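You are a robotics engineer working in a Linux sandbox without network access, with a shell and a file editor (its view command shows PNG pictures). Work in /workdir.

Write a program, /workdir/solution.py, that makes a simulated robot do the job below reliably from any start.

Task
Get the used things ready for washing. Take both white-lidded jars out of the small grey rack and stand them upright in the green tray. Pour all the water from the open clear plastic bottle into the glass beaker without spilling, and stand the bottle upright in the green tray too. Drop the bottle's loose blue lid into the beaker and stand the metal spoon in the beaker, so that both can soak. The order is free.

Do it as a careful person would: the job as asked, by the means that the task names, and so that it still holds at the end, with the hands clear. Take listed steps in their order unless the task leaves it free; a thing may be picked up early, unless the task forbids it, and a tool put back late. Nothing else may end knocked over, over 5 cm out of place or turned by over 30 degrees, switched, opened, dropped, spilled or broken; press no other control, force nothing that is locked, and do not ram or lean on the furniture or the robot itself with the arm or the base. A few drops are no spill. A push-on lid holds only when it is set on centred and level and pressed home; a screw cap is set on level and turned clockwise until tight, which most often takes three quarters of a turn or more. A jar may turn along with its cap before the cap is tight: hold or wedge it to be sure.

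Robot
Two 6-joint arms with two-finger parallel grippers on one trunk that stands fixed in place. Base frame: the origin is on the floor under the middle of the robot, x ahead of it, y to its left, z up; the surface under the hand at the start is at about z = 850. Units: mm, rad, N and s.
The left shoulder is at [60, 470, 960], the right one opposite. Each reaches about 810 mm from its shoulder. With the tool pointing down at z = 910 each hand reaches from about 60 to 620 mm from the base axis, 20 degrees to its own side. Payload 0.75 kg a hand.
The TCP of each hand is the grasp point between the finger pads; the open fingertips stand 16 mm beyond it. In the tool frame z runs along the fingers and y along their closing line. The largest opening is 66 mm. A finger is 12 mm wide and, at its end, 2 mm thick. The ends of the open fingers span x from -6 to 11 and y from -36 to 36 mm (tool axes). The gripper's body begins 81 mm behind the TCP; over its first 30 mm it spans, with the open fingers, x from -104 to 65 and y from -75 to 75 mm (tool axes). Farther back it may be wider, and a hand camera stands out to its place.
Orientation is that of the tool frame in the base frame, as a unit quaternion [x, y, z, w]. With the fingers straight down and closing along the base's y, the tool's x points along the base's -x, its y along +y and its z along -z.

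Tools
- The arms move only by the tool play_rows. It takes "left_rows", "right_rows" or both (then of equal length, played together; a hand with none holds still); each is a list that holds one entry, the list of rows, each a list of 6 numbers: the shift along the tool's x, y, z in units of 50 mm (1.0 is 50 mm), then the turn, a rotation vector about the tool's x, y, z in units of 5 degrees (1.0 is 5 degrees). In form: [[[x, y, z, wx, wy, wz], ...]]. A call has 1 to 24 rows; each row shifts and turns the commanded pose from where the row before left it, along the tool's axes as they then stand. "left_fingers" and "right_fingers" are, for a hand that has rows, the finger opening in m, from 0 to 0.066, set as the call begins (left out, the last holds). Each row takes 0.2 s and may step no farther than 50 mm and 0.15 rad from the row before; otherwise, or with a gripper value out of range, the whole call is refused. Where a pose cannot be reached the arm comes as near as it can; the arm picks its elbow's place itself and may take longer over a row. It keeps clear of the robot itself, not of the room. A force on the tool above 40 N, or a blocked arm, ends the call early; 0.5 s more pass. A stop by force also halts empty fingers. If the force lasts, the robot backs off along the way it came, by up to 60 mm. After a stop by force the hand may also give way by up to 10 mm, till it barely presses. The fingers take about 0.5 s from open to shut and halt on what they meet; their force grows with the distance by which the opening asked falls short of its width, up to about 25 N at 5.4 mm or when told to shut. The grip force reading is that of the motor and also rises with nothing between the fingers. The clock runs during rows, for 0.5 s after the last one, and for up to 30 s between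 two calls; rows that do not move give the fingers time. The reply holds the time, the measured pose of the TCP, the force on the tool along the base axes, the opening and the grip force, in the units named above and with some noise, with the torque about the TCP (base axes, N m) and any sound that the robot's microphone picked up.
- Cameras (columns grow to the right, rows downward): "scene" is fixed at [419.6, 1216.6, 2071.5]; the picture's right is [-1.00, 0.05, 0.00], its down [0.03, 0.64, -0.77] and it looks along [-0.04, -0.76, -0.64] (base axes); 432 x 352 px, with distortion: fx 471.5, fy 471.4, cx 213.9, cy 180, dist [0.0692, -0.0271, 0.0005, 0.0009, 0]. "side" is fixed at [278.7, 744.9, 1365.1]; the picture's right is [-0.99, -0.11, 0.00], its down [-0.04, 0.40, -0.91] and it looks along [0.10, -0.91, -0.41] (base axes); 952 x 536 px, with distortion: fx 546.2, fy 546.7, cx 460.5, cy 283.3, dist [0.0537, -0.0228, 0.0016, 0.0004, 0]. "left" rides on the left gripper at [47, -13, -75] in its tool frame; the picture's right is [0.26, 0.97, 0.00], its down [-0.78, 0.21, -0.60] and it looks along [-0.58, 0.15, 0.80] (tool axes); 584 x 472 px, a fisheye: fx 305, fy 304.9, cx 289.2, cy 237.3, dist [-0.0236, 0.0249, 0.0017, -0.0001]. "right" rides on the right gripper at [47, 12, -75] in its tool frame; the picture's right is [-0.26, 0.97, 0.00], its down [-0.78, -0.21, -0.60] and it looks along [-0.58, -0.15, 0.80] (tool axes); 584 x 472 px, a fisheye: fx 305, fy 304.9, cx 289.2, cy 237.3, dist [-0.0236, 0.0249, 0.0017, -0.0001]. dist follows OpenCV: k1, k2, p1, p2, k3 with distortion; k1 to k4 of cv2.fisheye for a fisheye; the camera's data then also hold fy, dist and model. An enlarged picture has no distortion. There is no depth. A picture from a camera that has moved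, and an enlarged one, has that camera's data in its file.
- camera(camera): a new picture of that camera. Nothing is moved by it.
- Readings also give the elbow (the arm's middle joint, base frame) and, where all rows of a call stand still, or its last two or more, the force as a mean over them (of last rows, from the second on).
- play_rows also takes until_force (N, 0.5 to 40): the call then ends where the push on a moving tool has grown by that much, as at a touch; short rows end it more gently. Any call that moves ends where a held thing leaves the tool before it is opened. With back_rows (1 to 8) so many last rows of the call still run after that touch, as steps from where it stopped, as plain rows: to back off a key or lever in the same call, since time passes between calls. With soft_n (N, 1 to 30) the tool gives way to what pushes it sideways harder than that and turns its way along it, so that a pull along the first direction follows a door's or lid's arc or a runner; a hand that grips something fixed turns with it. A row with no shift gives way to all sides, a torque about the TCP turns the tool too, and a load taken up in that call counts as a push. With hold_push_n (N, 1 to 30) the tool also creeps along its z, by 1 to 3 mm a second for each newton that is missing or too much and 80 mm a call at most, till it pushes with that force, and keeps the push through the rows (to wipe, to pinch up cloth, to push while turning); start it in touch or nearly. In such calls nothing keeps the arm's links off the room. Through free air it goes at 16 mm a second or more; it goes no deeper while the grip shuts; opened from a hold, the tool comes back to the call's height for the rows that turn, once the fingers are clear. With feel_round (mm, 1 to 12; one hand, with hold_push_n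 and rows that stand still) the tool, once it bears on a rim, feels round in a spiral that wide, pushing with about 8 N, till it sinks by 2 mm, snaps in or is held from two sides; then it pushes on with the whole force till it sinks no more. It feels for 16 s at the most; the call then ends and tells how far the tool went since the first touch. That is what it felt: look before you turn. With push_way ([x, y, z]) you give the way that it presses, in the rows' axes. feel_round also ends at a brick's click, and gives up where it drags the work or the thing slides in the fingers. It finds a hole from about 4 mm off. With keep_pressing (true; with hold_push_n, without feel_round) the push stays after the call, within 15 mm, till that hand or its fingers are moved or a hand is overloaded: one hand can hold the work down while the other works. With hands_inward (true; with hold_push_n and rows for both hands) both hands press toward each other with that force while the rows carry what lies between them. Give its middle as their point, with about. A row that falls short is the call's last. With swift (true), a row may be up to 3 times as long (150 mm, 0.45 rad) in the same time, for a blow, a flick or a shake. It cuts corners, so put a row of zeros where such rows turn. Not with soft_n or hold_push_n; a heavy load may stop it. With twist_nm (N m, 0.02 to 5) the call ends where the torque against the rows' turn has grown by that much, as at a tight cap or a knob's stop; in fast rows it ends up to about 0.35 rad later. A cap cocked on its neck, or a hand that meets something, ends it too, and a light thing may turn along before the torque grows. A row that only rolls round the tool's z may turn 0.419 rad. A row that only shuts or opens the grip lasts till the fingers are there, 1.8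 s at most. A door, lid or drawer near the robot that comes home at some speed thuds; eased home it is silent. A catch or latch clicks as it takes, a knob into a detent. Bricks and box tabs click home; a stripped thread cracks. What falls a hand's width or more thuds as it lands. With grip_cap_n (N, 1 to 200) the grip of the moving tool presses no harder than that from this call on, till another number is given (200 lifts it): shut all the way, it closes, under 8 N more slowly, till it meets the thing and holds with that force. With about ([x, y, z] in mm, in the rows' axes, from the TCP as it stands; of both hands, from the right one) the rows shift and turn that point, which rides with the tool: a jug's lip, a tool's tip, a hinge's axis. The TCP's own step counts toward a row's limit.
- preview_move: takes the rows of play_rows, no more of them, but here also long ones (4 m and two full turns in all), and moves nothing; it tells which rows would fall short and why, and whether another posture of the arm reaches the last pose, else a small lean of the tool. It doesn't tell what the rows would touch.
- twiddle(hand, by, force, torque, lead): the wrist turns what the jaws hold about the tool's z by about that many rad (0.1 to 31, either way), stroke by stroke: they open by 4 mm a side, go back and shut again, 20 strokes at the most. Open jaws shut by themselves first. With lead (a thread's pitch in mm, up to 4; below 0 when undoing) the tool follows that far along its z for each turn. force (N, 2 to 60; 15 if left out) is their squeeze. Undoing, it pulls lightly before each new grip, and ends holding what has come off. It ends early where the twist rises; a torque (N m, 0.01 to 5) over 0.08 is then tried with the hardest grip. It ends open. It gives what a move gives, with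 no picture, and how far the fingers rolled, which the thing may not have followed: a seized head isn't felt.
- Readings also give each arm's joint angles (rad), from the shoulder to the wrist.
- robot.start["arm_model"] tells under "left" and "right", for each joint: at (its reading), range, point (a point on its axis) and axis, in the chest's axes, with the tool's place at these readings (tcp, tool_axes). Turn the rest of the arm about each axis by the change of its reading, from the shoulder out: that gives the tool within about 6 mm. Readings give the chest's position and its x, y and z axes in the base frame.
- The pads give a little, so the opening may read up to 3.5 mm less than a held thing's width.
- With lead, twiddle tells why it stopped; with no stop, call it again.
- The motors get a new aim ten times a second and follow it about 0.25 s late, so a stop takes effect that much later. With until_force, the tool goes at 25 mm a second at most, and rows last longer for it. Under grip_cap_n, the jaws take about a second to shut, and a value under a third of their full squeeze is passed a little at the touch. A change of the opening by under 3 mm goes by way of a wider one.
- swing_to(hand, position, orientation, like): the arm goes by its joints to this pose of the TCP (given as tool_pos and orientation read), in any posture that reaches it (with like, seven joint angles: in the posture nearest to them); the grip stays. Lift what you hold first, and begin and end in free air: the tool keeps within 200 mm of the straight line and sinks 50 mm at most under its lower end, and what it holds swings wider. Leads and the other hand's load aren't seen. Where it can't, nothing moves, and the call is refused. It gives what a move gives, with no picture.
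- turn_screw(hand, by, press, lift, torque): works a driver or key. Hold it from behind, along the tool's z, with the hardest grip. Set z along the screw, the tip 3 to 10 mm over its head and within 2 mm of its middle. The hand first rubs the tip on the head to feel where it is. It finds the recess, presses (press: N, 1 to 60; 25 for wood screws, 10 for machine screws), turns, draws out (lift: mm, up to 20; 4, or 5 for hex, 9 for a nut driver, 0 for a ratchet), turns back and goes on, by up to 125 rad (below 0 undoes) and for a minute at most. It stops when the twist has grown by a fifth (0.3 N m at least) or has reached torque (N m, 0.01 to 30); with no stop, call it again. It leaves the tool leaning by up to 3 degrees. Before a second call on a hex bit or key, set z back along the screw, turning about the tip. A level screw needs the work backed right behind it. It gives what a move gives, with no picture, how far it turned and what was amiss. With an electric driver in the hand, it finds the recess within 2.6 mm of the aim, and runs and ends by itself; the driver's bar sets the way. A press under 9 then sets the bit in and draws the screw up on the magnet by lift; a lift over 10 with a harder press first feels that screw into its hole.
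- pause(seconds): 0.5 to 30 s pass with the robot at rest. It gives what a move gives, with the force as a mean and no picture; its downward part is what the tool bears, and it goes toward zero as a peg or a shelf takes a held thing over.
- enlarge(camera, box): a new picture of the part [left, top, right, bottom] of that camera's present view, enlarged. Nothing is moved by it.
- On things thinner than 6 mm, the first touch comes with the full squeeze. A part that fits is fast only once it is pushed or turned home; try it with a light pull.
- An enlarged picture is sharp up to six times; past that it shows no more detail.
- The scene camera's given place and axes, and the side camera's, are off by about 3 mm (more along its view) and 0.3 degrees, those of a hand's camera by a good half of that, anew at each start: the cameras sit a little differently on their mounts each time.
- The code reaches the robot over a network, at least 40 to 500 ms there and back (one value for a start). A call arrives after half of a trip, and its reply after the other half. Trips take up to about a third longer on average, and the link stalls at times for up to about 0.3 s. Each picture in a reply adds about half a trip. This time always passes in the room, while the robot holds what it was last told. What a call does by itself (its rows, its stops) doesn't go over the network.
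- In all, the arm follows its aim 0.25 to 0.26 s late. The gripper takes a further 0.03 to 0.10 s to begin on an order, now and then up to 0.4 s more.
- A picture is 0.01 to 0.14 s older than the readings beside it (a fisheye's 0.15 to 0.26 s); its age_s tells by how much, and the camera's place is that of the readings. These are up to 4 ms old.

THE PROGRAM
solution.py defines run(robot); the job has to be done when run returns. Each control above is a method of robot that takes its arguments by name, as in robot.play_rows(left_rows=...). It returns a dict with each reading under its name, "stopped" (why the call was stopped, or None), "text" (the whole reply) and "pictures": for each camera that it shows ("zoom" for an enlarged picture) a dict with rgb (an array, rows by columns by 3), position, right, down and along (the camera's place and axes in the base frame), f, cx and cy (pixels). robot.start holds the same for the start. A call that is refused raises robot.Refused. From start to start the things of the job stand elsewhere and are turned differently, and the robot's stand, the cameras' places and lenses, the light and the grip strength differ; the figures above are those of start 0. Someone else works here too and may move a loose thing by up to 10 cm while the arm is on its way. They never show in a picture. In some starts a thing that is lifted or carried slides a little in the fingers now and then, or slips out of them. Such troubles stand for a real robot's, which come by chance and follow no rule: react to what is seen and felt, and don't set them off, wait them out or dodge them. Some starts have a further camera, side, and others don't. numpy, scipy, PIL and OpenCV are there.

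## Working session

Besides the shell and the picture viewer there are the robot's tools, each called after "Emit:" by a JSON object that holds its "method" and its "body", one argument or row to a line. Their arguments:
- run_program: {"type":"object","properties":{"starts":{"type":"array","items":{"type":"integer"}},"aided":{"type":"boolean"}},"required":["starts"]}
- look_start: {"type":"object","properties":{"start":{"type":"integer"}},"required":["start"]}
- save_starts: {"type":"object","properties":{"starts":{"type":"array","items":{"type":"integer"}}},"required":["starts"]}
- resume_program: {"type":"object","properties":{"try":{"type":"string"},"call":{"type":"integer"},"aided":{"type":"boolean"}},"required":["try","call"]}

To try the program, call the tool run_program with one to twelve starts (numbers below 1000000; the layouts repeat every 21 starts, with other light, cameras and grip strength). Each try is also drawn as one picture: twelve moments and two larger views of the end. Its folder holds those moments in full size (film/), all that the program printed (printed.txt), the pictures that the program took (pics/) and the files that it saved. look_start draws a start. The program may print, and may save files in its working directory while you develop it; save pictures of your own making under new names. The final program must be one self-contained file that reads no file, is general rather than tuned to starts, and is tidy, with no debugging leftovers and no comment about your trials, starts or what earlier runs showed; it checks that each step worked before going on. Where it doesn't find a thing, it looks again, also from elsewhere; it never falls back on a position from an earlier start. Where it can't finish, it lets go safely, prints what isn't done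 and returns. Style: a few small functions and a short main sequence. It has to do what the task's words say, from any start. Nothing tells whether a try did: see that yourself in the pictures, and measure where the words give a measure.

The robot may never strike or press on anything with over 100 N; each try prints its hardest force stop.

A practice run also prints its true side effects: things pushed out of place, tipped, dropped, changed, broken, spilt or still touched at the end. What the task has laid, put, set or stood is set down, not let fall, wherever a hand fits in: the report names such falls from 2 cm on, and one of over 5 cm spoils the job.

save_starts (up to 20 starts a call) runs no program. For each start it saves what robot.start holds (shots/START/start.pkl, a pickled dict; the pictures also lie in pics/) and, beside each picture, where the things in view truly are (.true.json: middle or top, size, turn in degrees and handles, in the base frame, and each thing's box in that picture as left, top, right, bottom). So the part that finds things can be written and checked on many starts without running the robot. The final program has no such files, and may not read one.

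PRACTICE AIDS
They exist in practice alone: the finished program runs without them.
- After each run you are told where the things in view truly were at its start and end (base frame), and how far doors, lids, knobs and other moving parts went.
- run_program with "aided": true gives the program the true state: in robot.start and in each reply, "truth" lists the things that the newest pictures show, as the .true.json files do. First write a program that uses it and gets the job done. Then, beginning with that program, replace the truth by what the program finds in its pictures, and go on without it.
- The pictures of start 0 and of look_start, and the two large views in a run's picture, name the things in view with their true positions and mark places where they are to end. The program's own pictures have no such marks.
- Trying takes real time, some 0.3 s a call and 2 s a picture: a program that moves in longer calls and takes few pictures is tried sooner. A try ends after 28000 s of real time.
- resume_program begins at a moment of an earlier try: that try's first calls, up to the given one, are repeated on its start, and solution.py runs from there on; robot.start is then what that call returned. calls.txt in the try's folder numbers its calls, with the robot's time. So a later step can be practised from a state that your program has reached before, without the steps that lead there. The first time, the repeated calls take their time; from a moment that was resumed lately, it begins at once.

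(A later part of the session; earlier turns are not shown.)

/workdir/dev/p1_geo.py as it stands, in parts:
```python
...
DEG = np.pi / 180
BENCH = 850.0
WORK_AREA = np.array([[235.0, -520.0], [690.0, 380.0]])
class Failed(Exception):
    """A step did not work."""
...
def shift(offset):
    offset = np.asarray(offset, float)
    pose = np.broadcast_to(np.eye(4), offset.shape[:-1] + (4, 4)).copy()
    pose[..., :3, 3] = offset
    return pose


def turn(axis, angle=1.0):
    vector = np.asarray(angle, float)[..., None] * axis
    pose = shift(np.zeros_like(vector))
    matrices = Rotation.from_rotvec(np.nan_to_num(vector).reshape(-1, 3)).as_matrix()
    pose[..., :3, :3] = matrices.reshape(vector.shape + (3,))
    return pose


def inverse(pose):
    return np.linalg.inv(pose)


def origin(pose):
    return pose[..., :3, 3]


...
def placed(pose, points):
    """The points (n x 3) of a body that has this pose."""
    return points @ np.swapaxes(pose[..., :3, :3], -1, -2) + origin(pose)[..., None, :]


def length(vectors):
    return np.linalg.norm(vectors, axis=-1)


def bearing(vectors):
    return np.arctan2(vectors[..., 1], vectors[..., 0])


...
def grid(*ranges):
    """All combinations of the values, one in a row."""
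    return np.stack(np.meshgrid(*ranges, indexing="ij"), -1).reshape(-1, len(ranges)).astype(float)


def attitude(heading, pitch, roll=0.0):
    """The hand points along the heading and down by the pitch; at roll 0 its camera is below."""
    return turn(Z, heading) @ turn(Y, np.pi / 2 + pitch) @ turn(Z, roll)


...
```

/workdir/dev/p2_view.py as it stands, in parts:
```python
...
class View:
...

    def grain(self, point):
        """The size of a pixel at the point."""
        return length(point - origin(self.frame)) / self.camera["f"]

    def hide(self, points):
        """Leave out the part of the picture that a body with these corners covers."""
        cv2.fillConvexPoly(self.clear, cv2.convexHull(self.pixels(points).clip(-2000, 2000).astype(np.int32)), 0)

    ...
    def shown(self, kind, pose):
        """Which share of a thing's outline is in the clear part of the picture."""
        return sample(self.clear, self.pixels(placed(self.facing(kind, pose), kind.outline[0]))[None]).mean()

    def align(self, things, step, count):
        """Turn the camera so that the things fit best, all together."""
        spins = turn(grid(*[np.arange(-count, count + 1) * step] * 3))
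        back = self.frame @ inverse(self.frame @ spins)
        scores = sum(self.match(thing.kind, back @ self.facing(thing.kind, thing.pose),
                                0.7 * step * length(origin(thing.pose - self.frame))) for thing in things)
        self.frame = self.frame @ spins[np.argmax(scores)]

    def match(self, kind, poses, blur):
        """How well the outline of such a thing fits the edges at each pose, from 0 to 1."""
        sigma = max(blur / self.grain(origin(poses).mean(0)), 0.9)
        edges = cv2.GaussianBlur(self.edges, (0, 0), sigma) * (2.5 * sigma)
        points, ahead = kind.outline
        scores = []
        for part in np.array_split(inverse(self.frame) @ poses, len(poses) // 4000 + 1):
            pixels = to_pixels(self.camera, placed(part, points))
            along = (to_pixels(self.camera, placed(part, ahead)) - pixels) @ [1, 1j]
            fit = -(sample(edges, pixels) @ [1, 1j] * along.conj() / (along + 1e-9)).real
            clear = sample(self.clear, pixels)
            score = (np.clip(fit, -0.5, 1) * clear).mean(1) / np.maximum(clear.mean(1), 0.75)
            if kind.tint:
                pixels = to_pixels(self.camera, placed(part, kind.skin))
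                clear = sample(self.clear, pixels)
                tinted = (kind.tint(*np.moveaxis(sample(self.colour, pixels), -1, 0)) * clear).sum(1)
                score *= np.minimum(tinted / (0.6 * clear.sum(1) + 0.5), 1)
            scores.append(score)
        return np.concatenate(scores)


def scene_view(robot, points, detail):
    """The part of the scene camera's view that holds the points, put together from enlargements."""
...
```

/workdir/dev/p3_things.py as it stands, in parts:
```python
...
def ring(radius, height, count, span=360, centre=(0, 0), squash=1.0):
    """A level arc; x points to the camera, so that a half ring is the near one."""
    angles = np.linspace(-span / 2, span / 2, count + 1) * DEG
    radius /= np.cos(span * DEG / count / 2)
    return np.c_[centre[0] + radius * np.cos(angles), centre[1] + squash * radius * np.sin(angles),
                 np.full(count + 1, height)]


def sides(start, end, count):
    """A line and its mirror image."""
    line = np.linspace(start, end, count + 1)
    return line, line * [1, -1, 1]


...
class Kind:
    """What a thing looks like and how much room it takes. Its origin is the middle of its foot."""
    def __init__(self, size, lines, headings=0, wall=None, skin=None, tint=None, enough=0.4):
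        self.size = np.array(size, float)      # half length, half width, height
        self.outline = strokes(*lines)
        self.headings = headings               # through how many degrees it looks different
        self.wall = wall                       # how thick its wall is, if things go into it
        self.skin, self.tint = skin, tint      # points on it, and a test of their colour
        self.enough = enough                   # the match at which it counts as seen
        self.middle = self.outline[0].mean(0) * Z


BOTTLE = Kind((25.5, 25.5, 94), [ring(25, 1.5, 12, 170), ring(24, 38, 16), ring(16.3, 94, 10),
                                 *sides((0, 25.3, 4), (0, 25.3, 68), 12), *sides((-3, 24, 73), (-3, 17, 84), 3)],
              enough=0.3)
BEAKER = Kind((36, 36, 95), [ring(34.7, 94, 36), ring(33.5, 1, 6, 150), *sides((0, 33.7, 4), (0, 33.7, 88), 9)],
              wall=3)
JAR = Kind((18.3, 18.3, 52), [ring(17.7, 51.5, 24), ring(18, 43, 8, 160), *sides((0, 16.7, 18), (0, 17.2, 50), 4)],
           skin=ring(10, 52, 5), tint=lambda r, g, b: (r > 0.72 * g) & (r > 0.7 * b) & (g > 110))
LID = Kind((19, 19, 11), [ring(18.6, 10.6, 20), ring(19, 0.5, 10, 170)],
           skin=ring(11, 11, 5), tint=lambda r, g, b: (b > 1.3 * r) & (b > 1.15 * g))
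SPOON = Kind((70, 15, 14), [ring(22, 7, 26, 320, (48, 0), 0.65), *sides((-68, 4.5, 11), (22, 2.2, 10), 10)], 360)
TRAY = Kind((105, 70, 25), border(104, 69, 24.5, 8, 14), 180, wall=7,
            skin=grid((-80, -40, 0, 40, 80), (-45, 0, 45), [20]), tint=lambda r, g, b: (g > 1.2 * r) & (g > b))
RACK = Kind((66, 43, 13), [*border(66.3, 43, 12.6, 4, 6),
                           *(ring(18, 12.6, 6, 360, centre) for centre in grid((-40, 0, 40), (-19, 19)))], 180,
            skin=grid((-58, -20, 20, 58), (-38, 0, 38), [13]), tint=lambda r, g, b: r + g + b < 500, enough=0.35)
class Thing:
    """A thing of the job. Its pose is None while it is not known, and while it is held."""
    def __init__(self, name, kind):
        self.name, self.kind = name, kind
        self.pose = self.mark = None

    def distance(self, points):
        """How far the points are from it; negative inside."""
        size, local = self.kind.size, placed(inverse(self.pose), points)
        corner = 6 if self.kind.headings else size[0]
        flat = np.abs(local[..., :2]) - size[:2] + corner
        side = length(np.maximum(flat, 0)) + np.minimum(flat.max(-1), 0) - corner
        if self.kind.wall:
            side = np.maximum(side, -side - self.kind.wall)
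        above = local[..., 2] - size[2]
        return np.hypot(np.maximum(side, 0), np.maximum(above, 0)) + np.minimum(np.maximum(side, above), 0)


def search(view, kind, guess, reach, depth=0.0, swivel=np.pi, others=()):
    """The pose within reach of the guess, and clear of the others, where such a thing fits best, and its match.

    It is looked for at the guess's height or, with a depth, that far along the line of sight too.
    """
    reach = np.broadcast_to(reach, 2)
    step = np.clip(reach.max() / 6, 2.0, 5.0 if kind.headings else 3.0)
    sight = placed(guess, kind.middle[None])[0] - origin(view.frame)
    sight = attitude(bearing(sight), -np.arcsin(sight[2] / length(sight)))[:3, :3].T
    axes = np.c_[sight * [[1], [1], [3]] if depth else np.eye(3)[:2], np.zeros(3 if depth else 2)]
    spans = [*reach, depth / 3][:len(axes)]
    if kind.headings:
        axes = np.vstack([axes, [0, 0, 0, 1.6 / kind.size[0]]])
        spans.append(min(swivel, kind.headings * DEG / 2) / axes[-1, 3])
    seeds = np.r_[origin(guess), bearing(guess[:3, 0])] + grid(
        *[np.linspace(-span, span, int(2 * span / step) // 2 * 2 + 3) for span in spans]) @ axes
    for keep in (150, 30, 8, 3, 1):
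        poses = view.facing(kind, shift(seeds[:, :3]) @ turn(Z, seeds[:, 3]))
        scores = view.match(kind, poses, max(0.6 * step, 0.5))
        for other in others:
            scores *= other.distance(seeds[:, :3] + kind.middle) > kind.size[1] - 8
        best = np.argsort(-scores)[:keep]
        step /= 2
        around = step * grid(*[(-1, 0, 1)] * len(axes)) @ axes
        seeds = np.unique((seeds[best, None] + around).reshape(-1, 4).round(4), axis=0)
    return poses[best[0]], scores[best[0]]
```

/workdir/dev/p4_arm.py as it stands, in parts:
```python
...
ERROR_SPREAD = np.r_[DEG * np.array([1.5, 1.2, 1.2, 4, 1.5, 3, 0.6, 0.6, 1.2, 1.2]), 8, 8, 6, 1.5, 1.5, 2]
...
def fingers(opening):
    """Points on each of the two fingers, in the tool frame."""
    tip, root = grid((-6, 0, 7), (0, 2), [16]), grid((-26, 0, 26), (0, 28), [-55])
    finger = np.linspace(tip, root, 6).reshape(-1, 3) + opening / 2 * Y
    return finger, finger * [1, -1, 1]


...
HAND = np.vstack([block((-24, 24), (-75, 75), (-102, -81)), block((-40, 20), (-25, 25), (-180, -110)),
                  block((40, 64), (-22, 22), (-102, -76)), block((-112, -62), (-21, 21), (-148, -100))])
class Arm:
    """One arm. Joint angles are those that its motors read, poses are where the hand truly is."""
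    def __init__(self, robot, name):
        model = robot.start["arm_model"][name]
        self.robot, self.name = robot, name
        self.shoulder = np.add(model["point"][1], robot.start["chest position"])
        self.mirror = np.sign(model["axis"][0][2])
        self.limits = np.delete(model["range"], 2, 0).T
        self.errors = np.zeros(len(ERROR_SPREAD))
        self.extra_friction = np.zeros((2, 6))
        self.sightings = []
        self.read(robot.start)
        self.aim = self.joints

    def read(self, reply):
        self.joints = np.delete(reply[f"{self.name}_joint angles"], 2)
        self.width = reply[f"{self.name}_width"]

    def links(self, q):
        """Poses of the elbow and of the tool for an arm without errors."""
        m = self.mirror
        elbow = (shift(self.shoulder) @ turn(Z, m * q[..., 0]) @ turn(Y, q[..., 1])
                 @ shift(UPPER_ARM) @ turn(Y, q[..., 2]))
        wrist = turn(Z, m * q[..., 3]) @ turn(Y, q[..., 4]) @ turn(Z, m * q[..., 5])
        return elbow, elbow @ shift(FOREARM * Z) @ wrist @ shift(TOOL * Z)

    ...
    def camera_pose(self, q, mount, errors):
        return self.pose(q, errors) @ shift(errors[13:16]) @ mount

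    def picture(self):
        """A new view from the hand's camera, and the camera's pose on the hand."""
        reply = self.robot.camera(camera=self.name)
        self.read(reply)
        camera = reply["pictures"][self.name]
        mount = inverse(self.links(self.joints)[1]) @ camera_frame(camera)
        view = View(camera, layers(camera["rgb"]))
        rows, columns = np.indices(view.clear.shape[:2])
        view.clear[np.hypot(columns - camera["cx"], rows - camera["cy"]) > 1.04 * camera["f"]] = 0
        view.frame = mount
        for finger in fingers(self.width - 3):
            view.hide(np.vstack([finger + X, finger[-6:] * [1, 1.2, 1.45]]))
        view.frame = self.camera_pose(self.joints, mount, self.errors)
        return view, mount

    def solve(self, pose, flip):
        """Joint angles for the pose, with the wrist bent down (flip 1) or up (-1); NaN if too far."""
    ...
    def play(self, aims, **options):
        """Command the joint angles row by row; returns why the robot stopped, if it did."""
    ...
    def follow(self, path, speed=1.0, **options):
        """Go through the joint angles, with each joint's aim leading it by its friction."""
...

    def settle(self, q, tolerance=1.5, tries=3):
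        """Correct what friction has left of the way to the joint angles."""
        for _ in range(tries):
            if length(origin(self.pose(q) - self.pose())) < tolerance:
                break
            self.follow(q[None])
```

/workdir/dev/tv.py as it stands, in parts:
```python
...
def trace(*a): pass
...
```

```bash
cd /workdir/dev; python3 - <<'E'
s=open('p3_things.py').read()
s=s.replace("SPOON = Kind((70, 15, 14), [ring(22, 7, 26, 320, (48, 0), 0.65), *sides((-68, 4.5, 11), (22, 2.2, 10), 10)], 360)",
"SPOON = Kind((70, 15, 14), [ring(23, 8, 26, 320, (47.6, 0), 0.6), *sides((-66, 4.2, 2), (-45, 4, 3.5), 3),\n                            *sides((-45, 4, 3.5), (20, 1.5, 14), 8)], 360, enough=0.45)")
s=s.replace('''        self.middle = self.outline[0].mean(0) * Z
''','''        self.middle = self.outline[0].mean(0) * Z
        angles = np.arange(8) * np.pi / 4
        rim = np.c_[np.cos(angles), np.sin(angles), np.zeros(8)]
        self.hull = np.vstack([rim, rim + Z / 2, rim + Z]) * self.size
''')
open('p3_things.py','w').write(s)
s=open('p4_arm.py').read()
s=s.replace('''        self.sightings = []
''','''        self.sightings = []
        self.held = self.grip = None       # what the hand holds, and the hand's pose in that thing's frame
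''')
s=s.replace('''        view.frame = self.camera_pose(self.joints, mount, self.errors)
''','''        if self.held:
            view.hide(self.cargo())
        view.frame = self.camera_pose(self.joints, mount, self.errors)
''')
s=s.replace('''    def picture(self):''','''    def cargo(self):
        return placed(inverse(self.grip), self.held.kind.hull)

    def body(self, q, opening):
        """Points on the hand and along the forearm, and how thick the arm is round them."""
        hand = np.vstack([*fingers(opening), HAND])
        forearm = placed(self.links(q)[0], np.outer([300, 250, 200, 150], Z))
        return np.concatenate([placed(self.pose(q), hand), forearm], -2), np.r_[np.zeros(len(hand)), [45] * 4]

    def strain(self, q):
        """What each series of joint angles costs; infinite if the arm cannot go through it."""
        room = np.minimum(q - self.limits[0], self.limits[1] - q).min(-1)
        elbow, wrist = q[..., 2], np.abs(q[..., 4])
        cost = (30 * np.maximum(0.35 - room, 0) ** 2 + 6 * np.maximum(1.1 - elbow, 0) ** 2
                + 10 * np.maximum(0.6 - wrist, 0) ** 2 + 0.2 * q[..., 3] ** 2 + 0.05 * q[..., 5] ** 2)
        smooth = (np.abs(np.diff(q, axis=-2)) < 0.6).all((-1, -2))
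        return np.where(((room > 0.08) & (elbow > 0.55) & (wrist > 0.2)).all(-1) & smooth, cost.max(-1), np.inf)

    def picture(self):''')
s=s[:s.index('    def settle')]+'''    def settle(self, q):
        """Correct what friction has left of the way to the joint angles."""
        for _ in range(2):
            if length(origin(self.pose(q) - self.pose())) > 3:
                self.follow(q[None])

    def anchor(self):
        """Command the present aim as an absolute pose, since rows only add to the last command."""
        tool = self.links(self.aim)[1]
        self.read(self.robot.swing_to(hand=self.name, position=origin(tool).tolist(),
                                      orientation=Rotation.from_matrix(tool[:3, :3]).as_quat().tolist(),
                                      like=np.insert(self.aim, 2, 0).tolist()))

    def open(self, opening):
        self.play(np.array([self.aim]), **{f"{self.name}_fingers": opening / 1000})
'''
open('p4_arm.py','w').write(s)
E
cat > p5_map.py <<'E'


# --------------------------------------------------------------------------------------- map

# The fixed equipment, as boxes from the rack's place: control panel, cell, crucibles, mixer, dispenser.
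EQUIPMENT = np.array([[[160, -730, 120], [400, -475, 290]], [[310, -2000, 0], [900, 2000, 900]],
                      [[240, -2000, 0], [900, -440, 900]], [[240, 140, 0], [900, 2000, 900]],
                      [[75, -725, 0], [155, -595, 45]], [[-55, -1100, 0], [400, -790, 170]],
                      [[110, 170, 0], [400, 480, 230]]], float)
STAND = np.array([[[-2000, -2000, 0], [2000, 2000, BENCH - 8]], [[-2000, -2000, 0], [190, 2000, BENCH + 45]]])


class Map:
    """Where the things are. Each place at which a thing has stood is a mark for calibrating the arms."""

    def __init__(self, robot):
        self.robot, self.arms = robot, [Arm(robot, "left"), Arm(robot, "right")]
        self.things = [Thing("tray", TRAY), Thing("rack", RACK), Thing("beaker", BEAKER), Thing("lid", LID),
                       Thing("first jar", JAR), Thing("second jar", JAR), Thing("bottle", BOTTLE), Thing("spoon", SPOON)]
        self.tray, self.rack, self.beaker, self.lid, *self.jars, self.bottle, self.spoon = self.things
        self.boxes = STAND
        self.marks = np.zeros((0, 3))      # the middles of the things, as first given
        self.spreads = np.zeros(0)         # how far off these may be
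        self.fixes = np.zeros((0, 2))      # by how many spreads they were found to be off

    def standing(self, *but):
        return [thing for thing in self.things if thing.pose is not None and thing not in but]

    def gaps(self, points, thickness, *but):
        """For each obstacle, how near the points (... x n x 3) come to it."""
        boxes = [np.maximum(low - points, points - high).max(-1) for low, high in self.boxes]
        return (np.stack(boxes + [thing.distance(points) for thing in self.standing(*but)], -2) - thickness).min(-1)

    def put(self, thing, pose, spread):
        thing.pose, thing.mark = pose, len(self.marks)
        self.marks = np.vstack([self.marks, origin(pose) + thing.kind.middle])
        self.spreads = np.r_[self.spreads, spread]
        self.fixes = np.vstack([self.fixes, [0, 0]])
        if thing is self.rack and len(self.boxes) == len(STAND):
            self.boxes = np.vstack([STAND, EQUIPMENT + origin(pose)])

    def places(self, fixes):
        return self.marks + np.c_[fixes * self.spreads[:, None], np.zeros(len(fixes))]

    def grounded(self, thing, pose, view):
        """The pose, slid along the line of sight until the thing stands on what is under it."""
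        ray = origin(pose - view.frame) + thing.kind.middle
        holders = [holder for holder in self.standing(thing) if holder in (self.tray, self.rack)]
        floor = BENCH + 4 * any(holder.margin(origin(pose)) > 10 for holder in holders)
        return shift(ray * (floor - pose[2, 3]) / ray[2]) @ pose

    def seek(self, thing, view, centre, reach, spread):
        """Search the view widely for the thing, and put it where it is found."""
        pose, score = search(view, thing.kind, shift([*centre[:2], BENCH + 2]), reach, others=self.standing(thing))
        trace('  seek', thing, score, pose, view)
        if score > thing.kind.enough + 0.05:
            self.put(thing, self.grounded(thing, pose, view), spread)
        return score > thing.kind.enough + 0.05

    def survey(self):
        """Look with the scene camera for the things whose places are not known."""
        view = scene_view(self.robot, grid(*WORK_AREA.T, [BENCH, BENCH + 100]), 1.0)
        for thing in self.things:
            if thing.pose is None and not thing.done:
                self.seek(thing, view, WORK_AREA.mean(0), (WORK_AREA[1] - WORK_AREA[0]) / 2, 1.5)

    def adjust(self):
        """Fit the arms' errors and the marks to all that the hand cameras have seen."""
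        arms = [arm for arm in self.arms if arm.sightings]
        if not arms:
            return
        tables = [[np.array(column) for column in zip(*arm.sightings)] for arm in arms]
        split = len(arms) * len(ERROR_SPREAD)

        def misses(x):
            places, out = self.places(x[split:].reshape(-1, 2)), [x]
            for arm, errors, (q, mount, mark, seen, weight) in zip(arms, x[:split].reshape(len(arms), -1), tables):
                camera = arm.camera_pose(q, mount, errors * ERROR_SPREAD)
                out.append(((placed(inverse(camera), places[mark, None]) - seen[:, None]) @ weight).ravel())
            return np.concatenate(out)

        x = np.concatenate([arm.errors / ERROR_SPREAD for arm in arms] + [self.fixes.ravel()])
        x = least_squares(misses, x, loss="soft_l1", f_scale=1.5, ftol=1e-3, max_nfev=15).x
        for arm, errors in zip(arms, x[:split].reshape(len(arms), -1)):
            arm.errors = errors * ERROR_SPREAD
        self.fixes = x[split:].reshape(-1, 2)
        for thing in self.standing():
            place = self.places(self.fixes)[thing.mark] - thing.kind.middle
            thing.pose = shift(place - origin(thing.pose)) @ thing.pose

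    def in_sight(self, view):
        return [thing for thing in self.standing()
                if view.away(thing.pose) < 520 and view.shown(thing.kind, thing.pose) > 0.6]

    def calibrate(self, arm, view, mount):
        """Measure the things that are where they should be; returns their poses in the camera's frame."""
        seen = {}
        for thing in self.in_sight(view):
            away = view.away(thing.pose)
            pose, score = search(view, thing.kind, thing.pose, 4 + 0.015 * away, 0.05 * away, 4 * DEG)
            trace('  see', thing, score, pose, view)
            if score > thing.kind.enough:
                seen[thing] = inverse(view.frame) @ pose
                middle = placed(seen[thing], thing.kind.middle[None])[0]
                along = np.outer(middle, middle) / (middle @ middle)
                weight = ((np.eye(3) - along) / (0.5 + 0.003 * away)
                          + along / (away * (0.004 + 0.0015 * away / thing.kind.size[1])))
                arm.sightings.append((arm.joints, mount, thing.mark, middle, weight))
        self.adjust()
        view.frame = arm.camera_pose(arm.joints, mount, arm.errors)
        return seen

    def look(self, arm):
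        """Look with the arm's camera, improve its calibration, follow what has moved; returns the things seen."""
        view, mount = arm.picture()
        if not arm.calibrated():
            earlier = list(arm.sightings)
            view.align(self.standing(), 1.5 * DEG, 6)
            view.align(self.standing(), 0.5 * DEG, 3)
            self.calibrate(arm, view, mount)
            arm.sightings = earlier
        seen = self.calibrate(arm, view, mount)
        if not arm.calibrated():
            return list(seen)
        for thing, local in seen.items():
            pose, away = self.grounded(thing, view.frame @ local, view), view.away(thing.pose)
            if away < 300 and length(origin(pose - thing.pose)) > 2 + 0.015 * away:
                self.put(thing, pose, 4)
            elif away < 300:
                thing.pose = shift(origin(thing.pose)) @ turn(Z, bearing(pose[:3, 0]))
        missing = [thing for thing in self.in_sight(view) if thing not in seen and view.away(thing.pose) < 380]
        return list(seen) + [thing for thing in missing if self.seek(thing, view, origin(thing.pose), 115, 4)]
E
python3 - <<'E'
s=open('p3_things.py').read()
a=s.index('    def distance'); b=s.index('def search')
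s=s[:a]+'''    def margin(self, points):
        """How far the points lie inside its outline, seen from above."""
        corner = 6 if self.kind.headings else self.kind.size[0]
        flat = np.abs((points - origin(self.pose)) @ self.pose[:3, :2]) - self.kind.size[:2] + corner
        return corner - length(np.maximum(flat, 0)) - np.minimum(flat.max(-1), 0)

    def distance(self, points):
        """How far the points are from it; negative inside."""
        inside = self.margin(points)
        side = np.maximum(-inside, inside - self.kind.wall) if self.kind.wall else -inside
        above = points[..., 2] - self.pose[2, 3] - self.kind.size[2]
        return np.hypot(np.maximum(side, 0), np.maximum(above, 0)) + np.minimum(np.maximum(side, above), 0)


'''+s[b:]
s=s.replace("        self.pose = self.mark = None\n","        self.pose = self.mark = None\n        self.done = False\n")
open('p3_things.py','w').write(s)
s=open('p2_view.py').read()
s=s.replace('''    def grain(self, point):
        """The size of a pixel at the point."""
        return length(point - origin(self.frame)) / self.camera["f"]
''','''    def away(self, pose):
        return length(origin(pose - self.frame))
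''')
s=s.replace("sigma = max(blur / self.grain(origin(poses).mean(0)), 0.9)","sigma = max(blur * self.camera[\"f\"] / self.away(poses).mean(), 0.9)")
s=s.replace("0.7 * step * length(origin(thing.pose - self.frame)))","0.7 * step * self.away(thing.pose))")
open('p2_view.py','w').write(s)
s=open('p4_arm.py').read()
s=s.replace('''    def cargo(self):''','''    def calibrated(self):
        """Whether its camera has seen enough of the things, from two postures at least."""
        return len(self.sightings) >= 5 and len({tuple(sighting[0]) for sighting in self.sightings}) >= 2

    def cargo(self):''')
open('p4_arm.py','w').write(s)
E
cat > p6_moves.py <<'E'


# ------------------------------------------------------------------------------------- moves

OPEN = 66.0
HEADINGS = np.arange(0, 360, 12) * DEG


class Move:
    """A series of poses of a hand, the posture in which its arm takes them, and what that costs."""

    def __init__(self, arm, poses=None, flip=1, cost=np.inf):
        self.arm, self.poses, self.flip, self.cost = arm, poses, flip, cost

    def path(self):
        path = self.arm.solve(self.poses, self.flip)
        if np.isnan(path).any():
            raise Failed("a pose is out of reach")
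        return path


def crowding(gaps):
    """What it costs to come this near to the obstacles."""
    return np.where(gaps.min(-1) > 2, (np.maximum(25 - gaps, 0) ** 2).sum(-1) / 80, np.inf)


def choose(world, arm, moves, opening, ignore=(), cost=0.0):
    """The best of the moves (n x k poses of the hand) by posture, clearance and the given cost."""
    best, paths = Move(arm), np.concatenate([arm.solve(moves, 1), arm.solve(moves, -1)])
    costs = arm.strain(paths) + np.tile(np.broadcast_to(cost, len(moves)), 2)
    for batch in np.array_split(np.argsort(costs), len(costs) // 25 + 1):
        batch = batch[costs[batch] < best.cost - 0.3]
        if not len(batch):
            break
        total = costs[batch] + crowding(world.gaps(*arm.body(paths[batch], opening), *ignore).min(1))
        if total.min() < best.cost:
            second, index = divmod(batch[np.argmin(total)], len(moves))
            best = Move(arm, moves[index], -1 if second else 1, total.min())
    return best


def go(arm, path, speed=1.0):
    stopped = arm.follow(path, speed)
    if arm.held and arm.width < arm.held.kind.least_grip:
        raise Failed(f"the {arm.held.name} slipped out of the fingers")
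    if stopped:
        raise Failed(f"the {arm.name} arm was stopped ({stopped})")


def travel(world, arm, goal):
    """Go to the joint angles by the joints, rising and drawing in as far as it takes to keep clear."""
    ways = []
    for rise, draw in grid((0, 0.12, 0.25, 0.4, 0.6), (0, 0.7, 1.4)):
        detour = rise * np.array([0, -1, draw, 0, 0, 0])
        corners = np.clip([arm.joints, arm.joints + detour, goal + detour, goal], *arm.limits)
        ways.append(np.vstack([np.linspace(corners[i], corners[i + 1], count) for i, count in enumerate((5, 24, 5))]))
    ways = np.array(ways)
    tools, gaps = arm.pose(ways), world.gaps(*arm.body(ways, arm.width))
    costs = length(np.diff(origin(tools), axis=1)).sum(1) / 200
    if arm.held:
        gaps = np.minimum(gaps, world.gaps(placed(tools, arm.cargo()), 0))
        costs += np.maximum(np.arccos((tools @ inverse(arm.grip))[..., 2, 2].min(1) * 0.999) - 0.3, 0) * 20 * arm.held.kind.upright
    nearest = np.minimum(gaps[:, 0], gaps[:, -1])
    costs += crowding(gaps.min(1) + np.maximum(12 - nearest, 0) * 0.999)
    if costs.min() == np.inf:
        raise Failed(f"the {arm.name} arm has no clear way")
    go(arm, ways[np.argmin(costs)], 0.8 if arm.held else 1.0)


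def park(world, arm):
    """Move the hand out to its own side, where it hides nothing."""
    side = np.sign(arm.shoulder[1])
    pose = shift(arm.shoulder + [15, side * 340, 190]) @ attitude(side * np.pi / 2, np.pi / 2)
    if length(origin(arm.pose() - pose)) > 40:
        travel(world, arm, arm.solve(pose, 1))
        arm.anchor()


def take_over(world, arm):
    for other in world.arms:
        if other is not arm:
            park(world, other)


def look_at(world, arm, point, pitch, distance=230.0):
    """Look at the point from about this pitch and distance; returns the things seen."""
    heading, tilt, back = grid(HEADINGS, np.arange(30, 111, 10) * DEG, (-40, 0, 50, 100)).T
    moves = shift(point) @ attitude(heading, tilt) @ shift(-np.outer(distance + back, [-0.25, 0, 1]))
    move = choose(world, arm, moves[:, None], OPEN, cost=((tilt - pitch) / 0.25) ** 2 + np.abs(back) / 50)
    if move.cost == np.inf:
        return []
    take_over(world, arm)
    travel(world, arm, move.path()[0])
    return world.look(arm)


def prepare(world, arm):
    """Calibrate the arm by looking at the things nearest to it, steeply and slantwise."""
    places = sorted((origin(thing.pose) for thing in world.standing()), key=lambda place: length(place - arm.shoulder))
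    for first, pitch in ((0, 85), (2, 50), (1, 70), (3, 60)):
        if not arm.calibrated():
            look_at(world, arm, np.mean(places[min(first, len(places) - 1):][:3], 0), pitch * DEG)


def approaches(poses, grip):
    """For each pose of a thing: the hand comes along its fingers to the grip, and lifts it."""
    hands = (poses @ grip)[:, None]
    return np.concatenate([hands @ shift(np.outer([-90, -60, -30, 0], Z)), shift(np.outer([20, 45], Z)) @ hands], 1)


def spun(poses):
    """Each pose of a round thing at every heading."""
    return (shift(origin(poses)).reshape(-1, 1, 4, 4) @ turn(Z, HEADINGS)).reshape(-1, 4, 4)
E
python3 t2.py 2>&1 | tail -5
```

```text
Traceback (most recent call last):
  File "/workdir/dev/t2.py", line 5, in <module>
    M=Map(R,list(A.values()),[Thing(n,k) for n,k in KN.items()]); v=View(O['scene'],layers(O['scene']['rgb']))
TypeError: Map.__init__() takes 2 positional arguments but 4 were given
```

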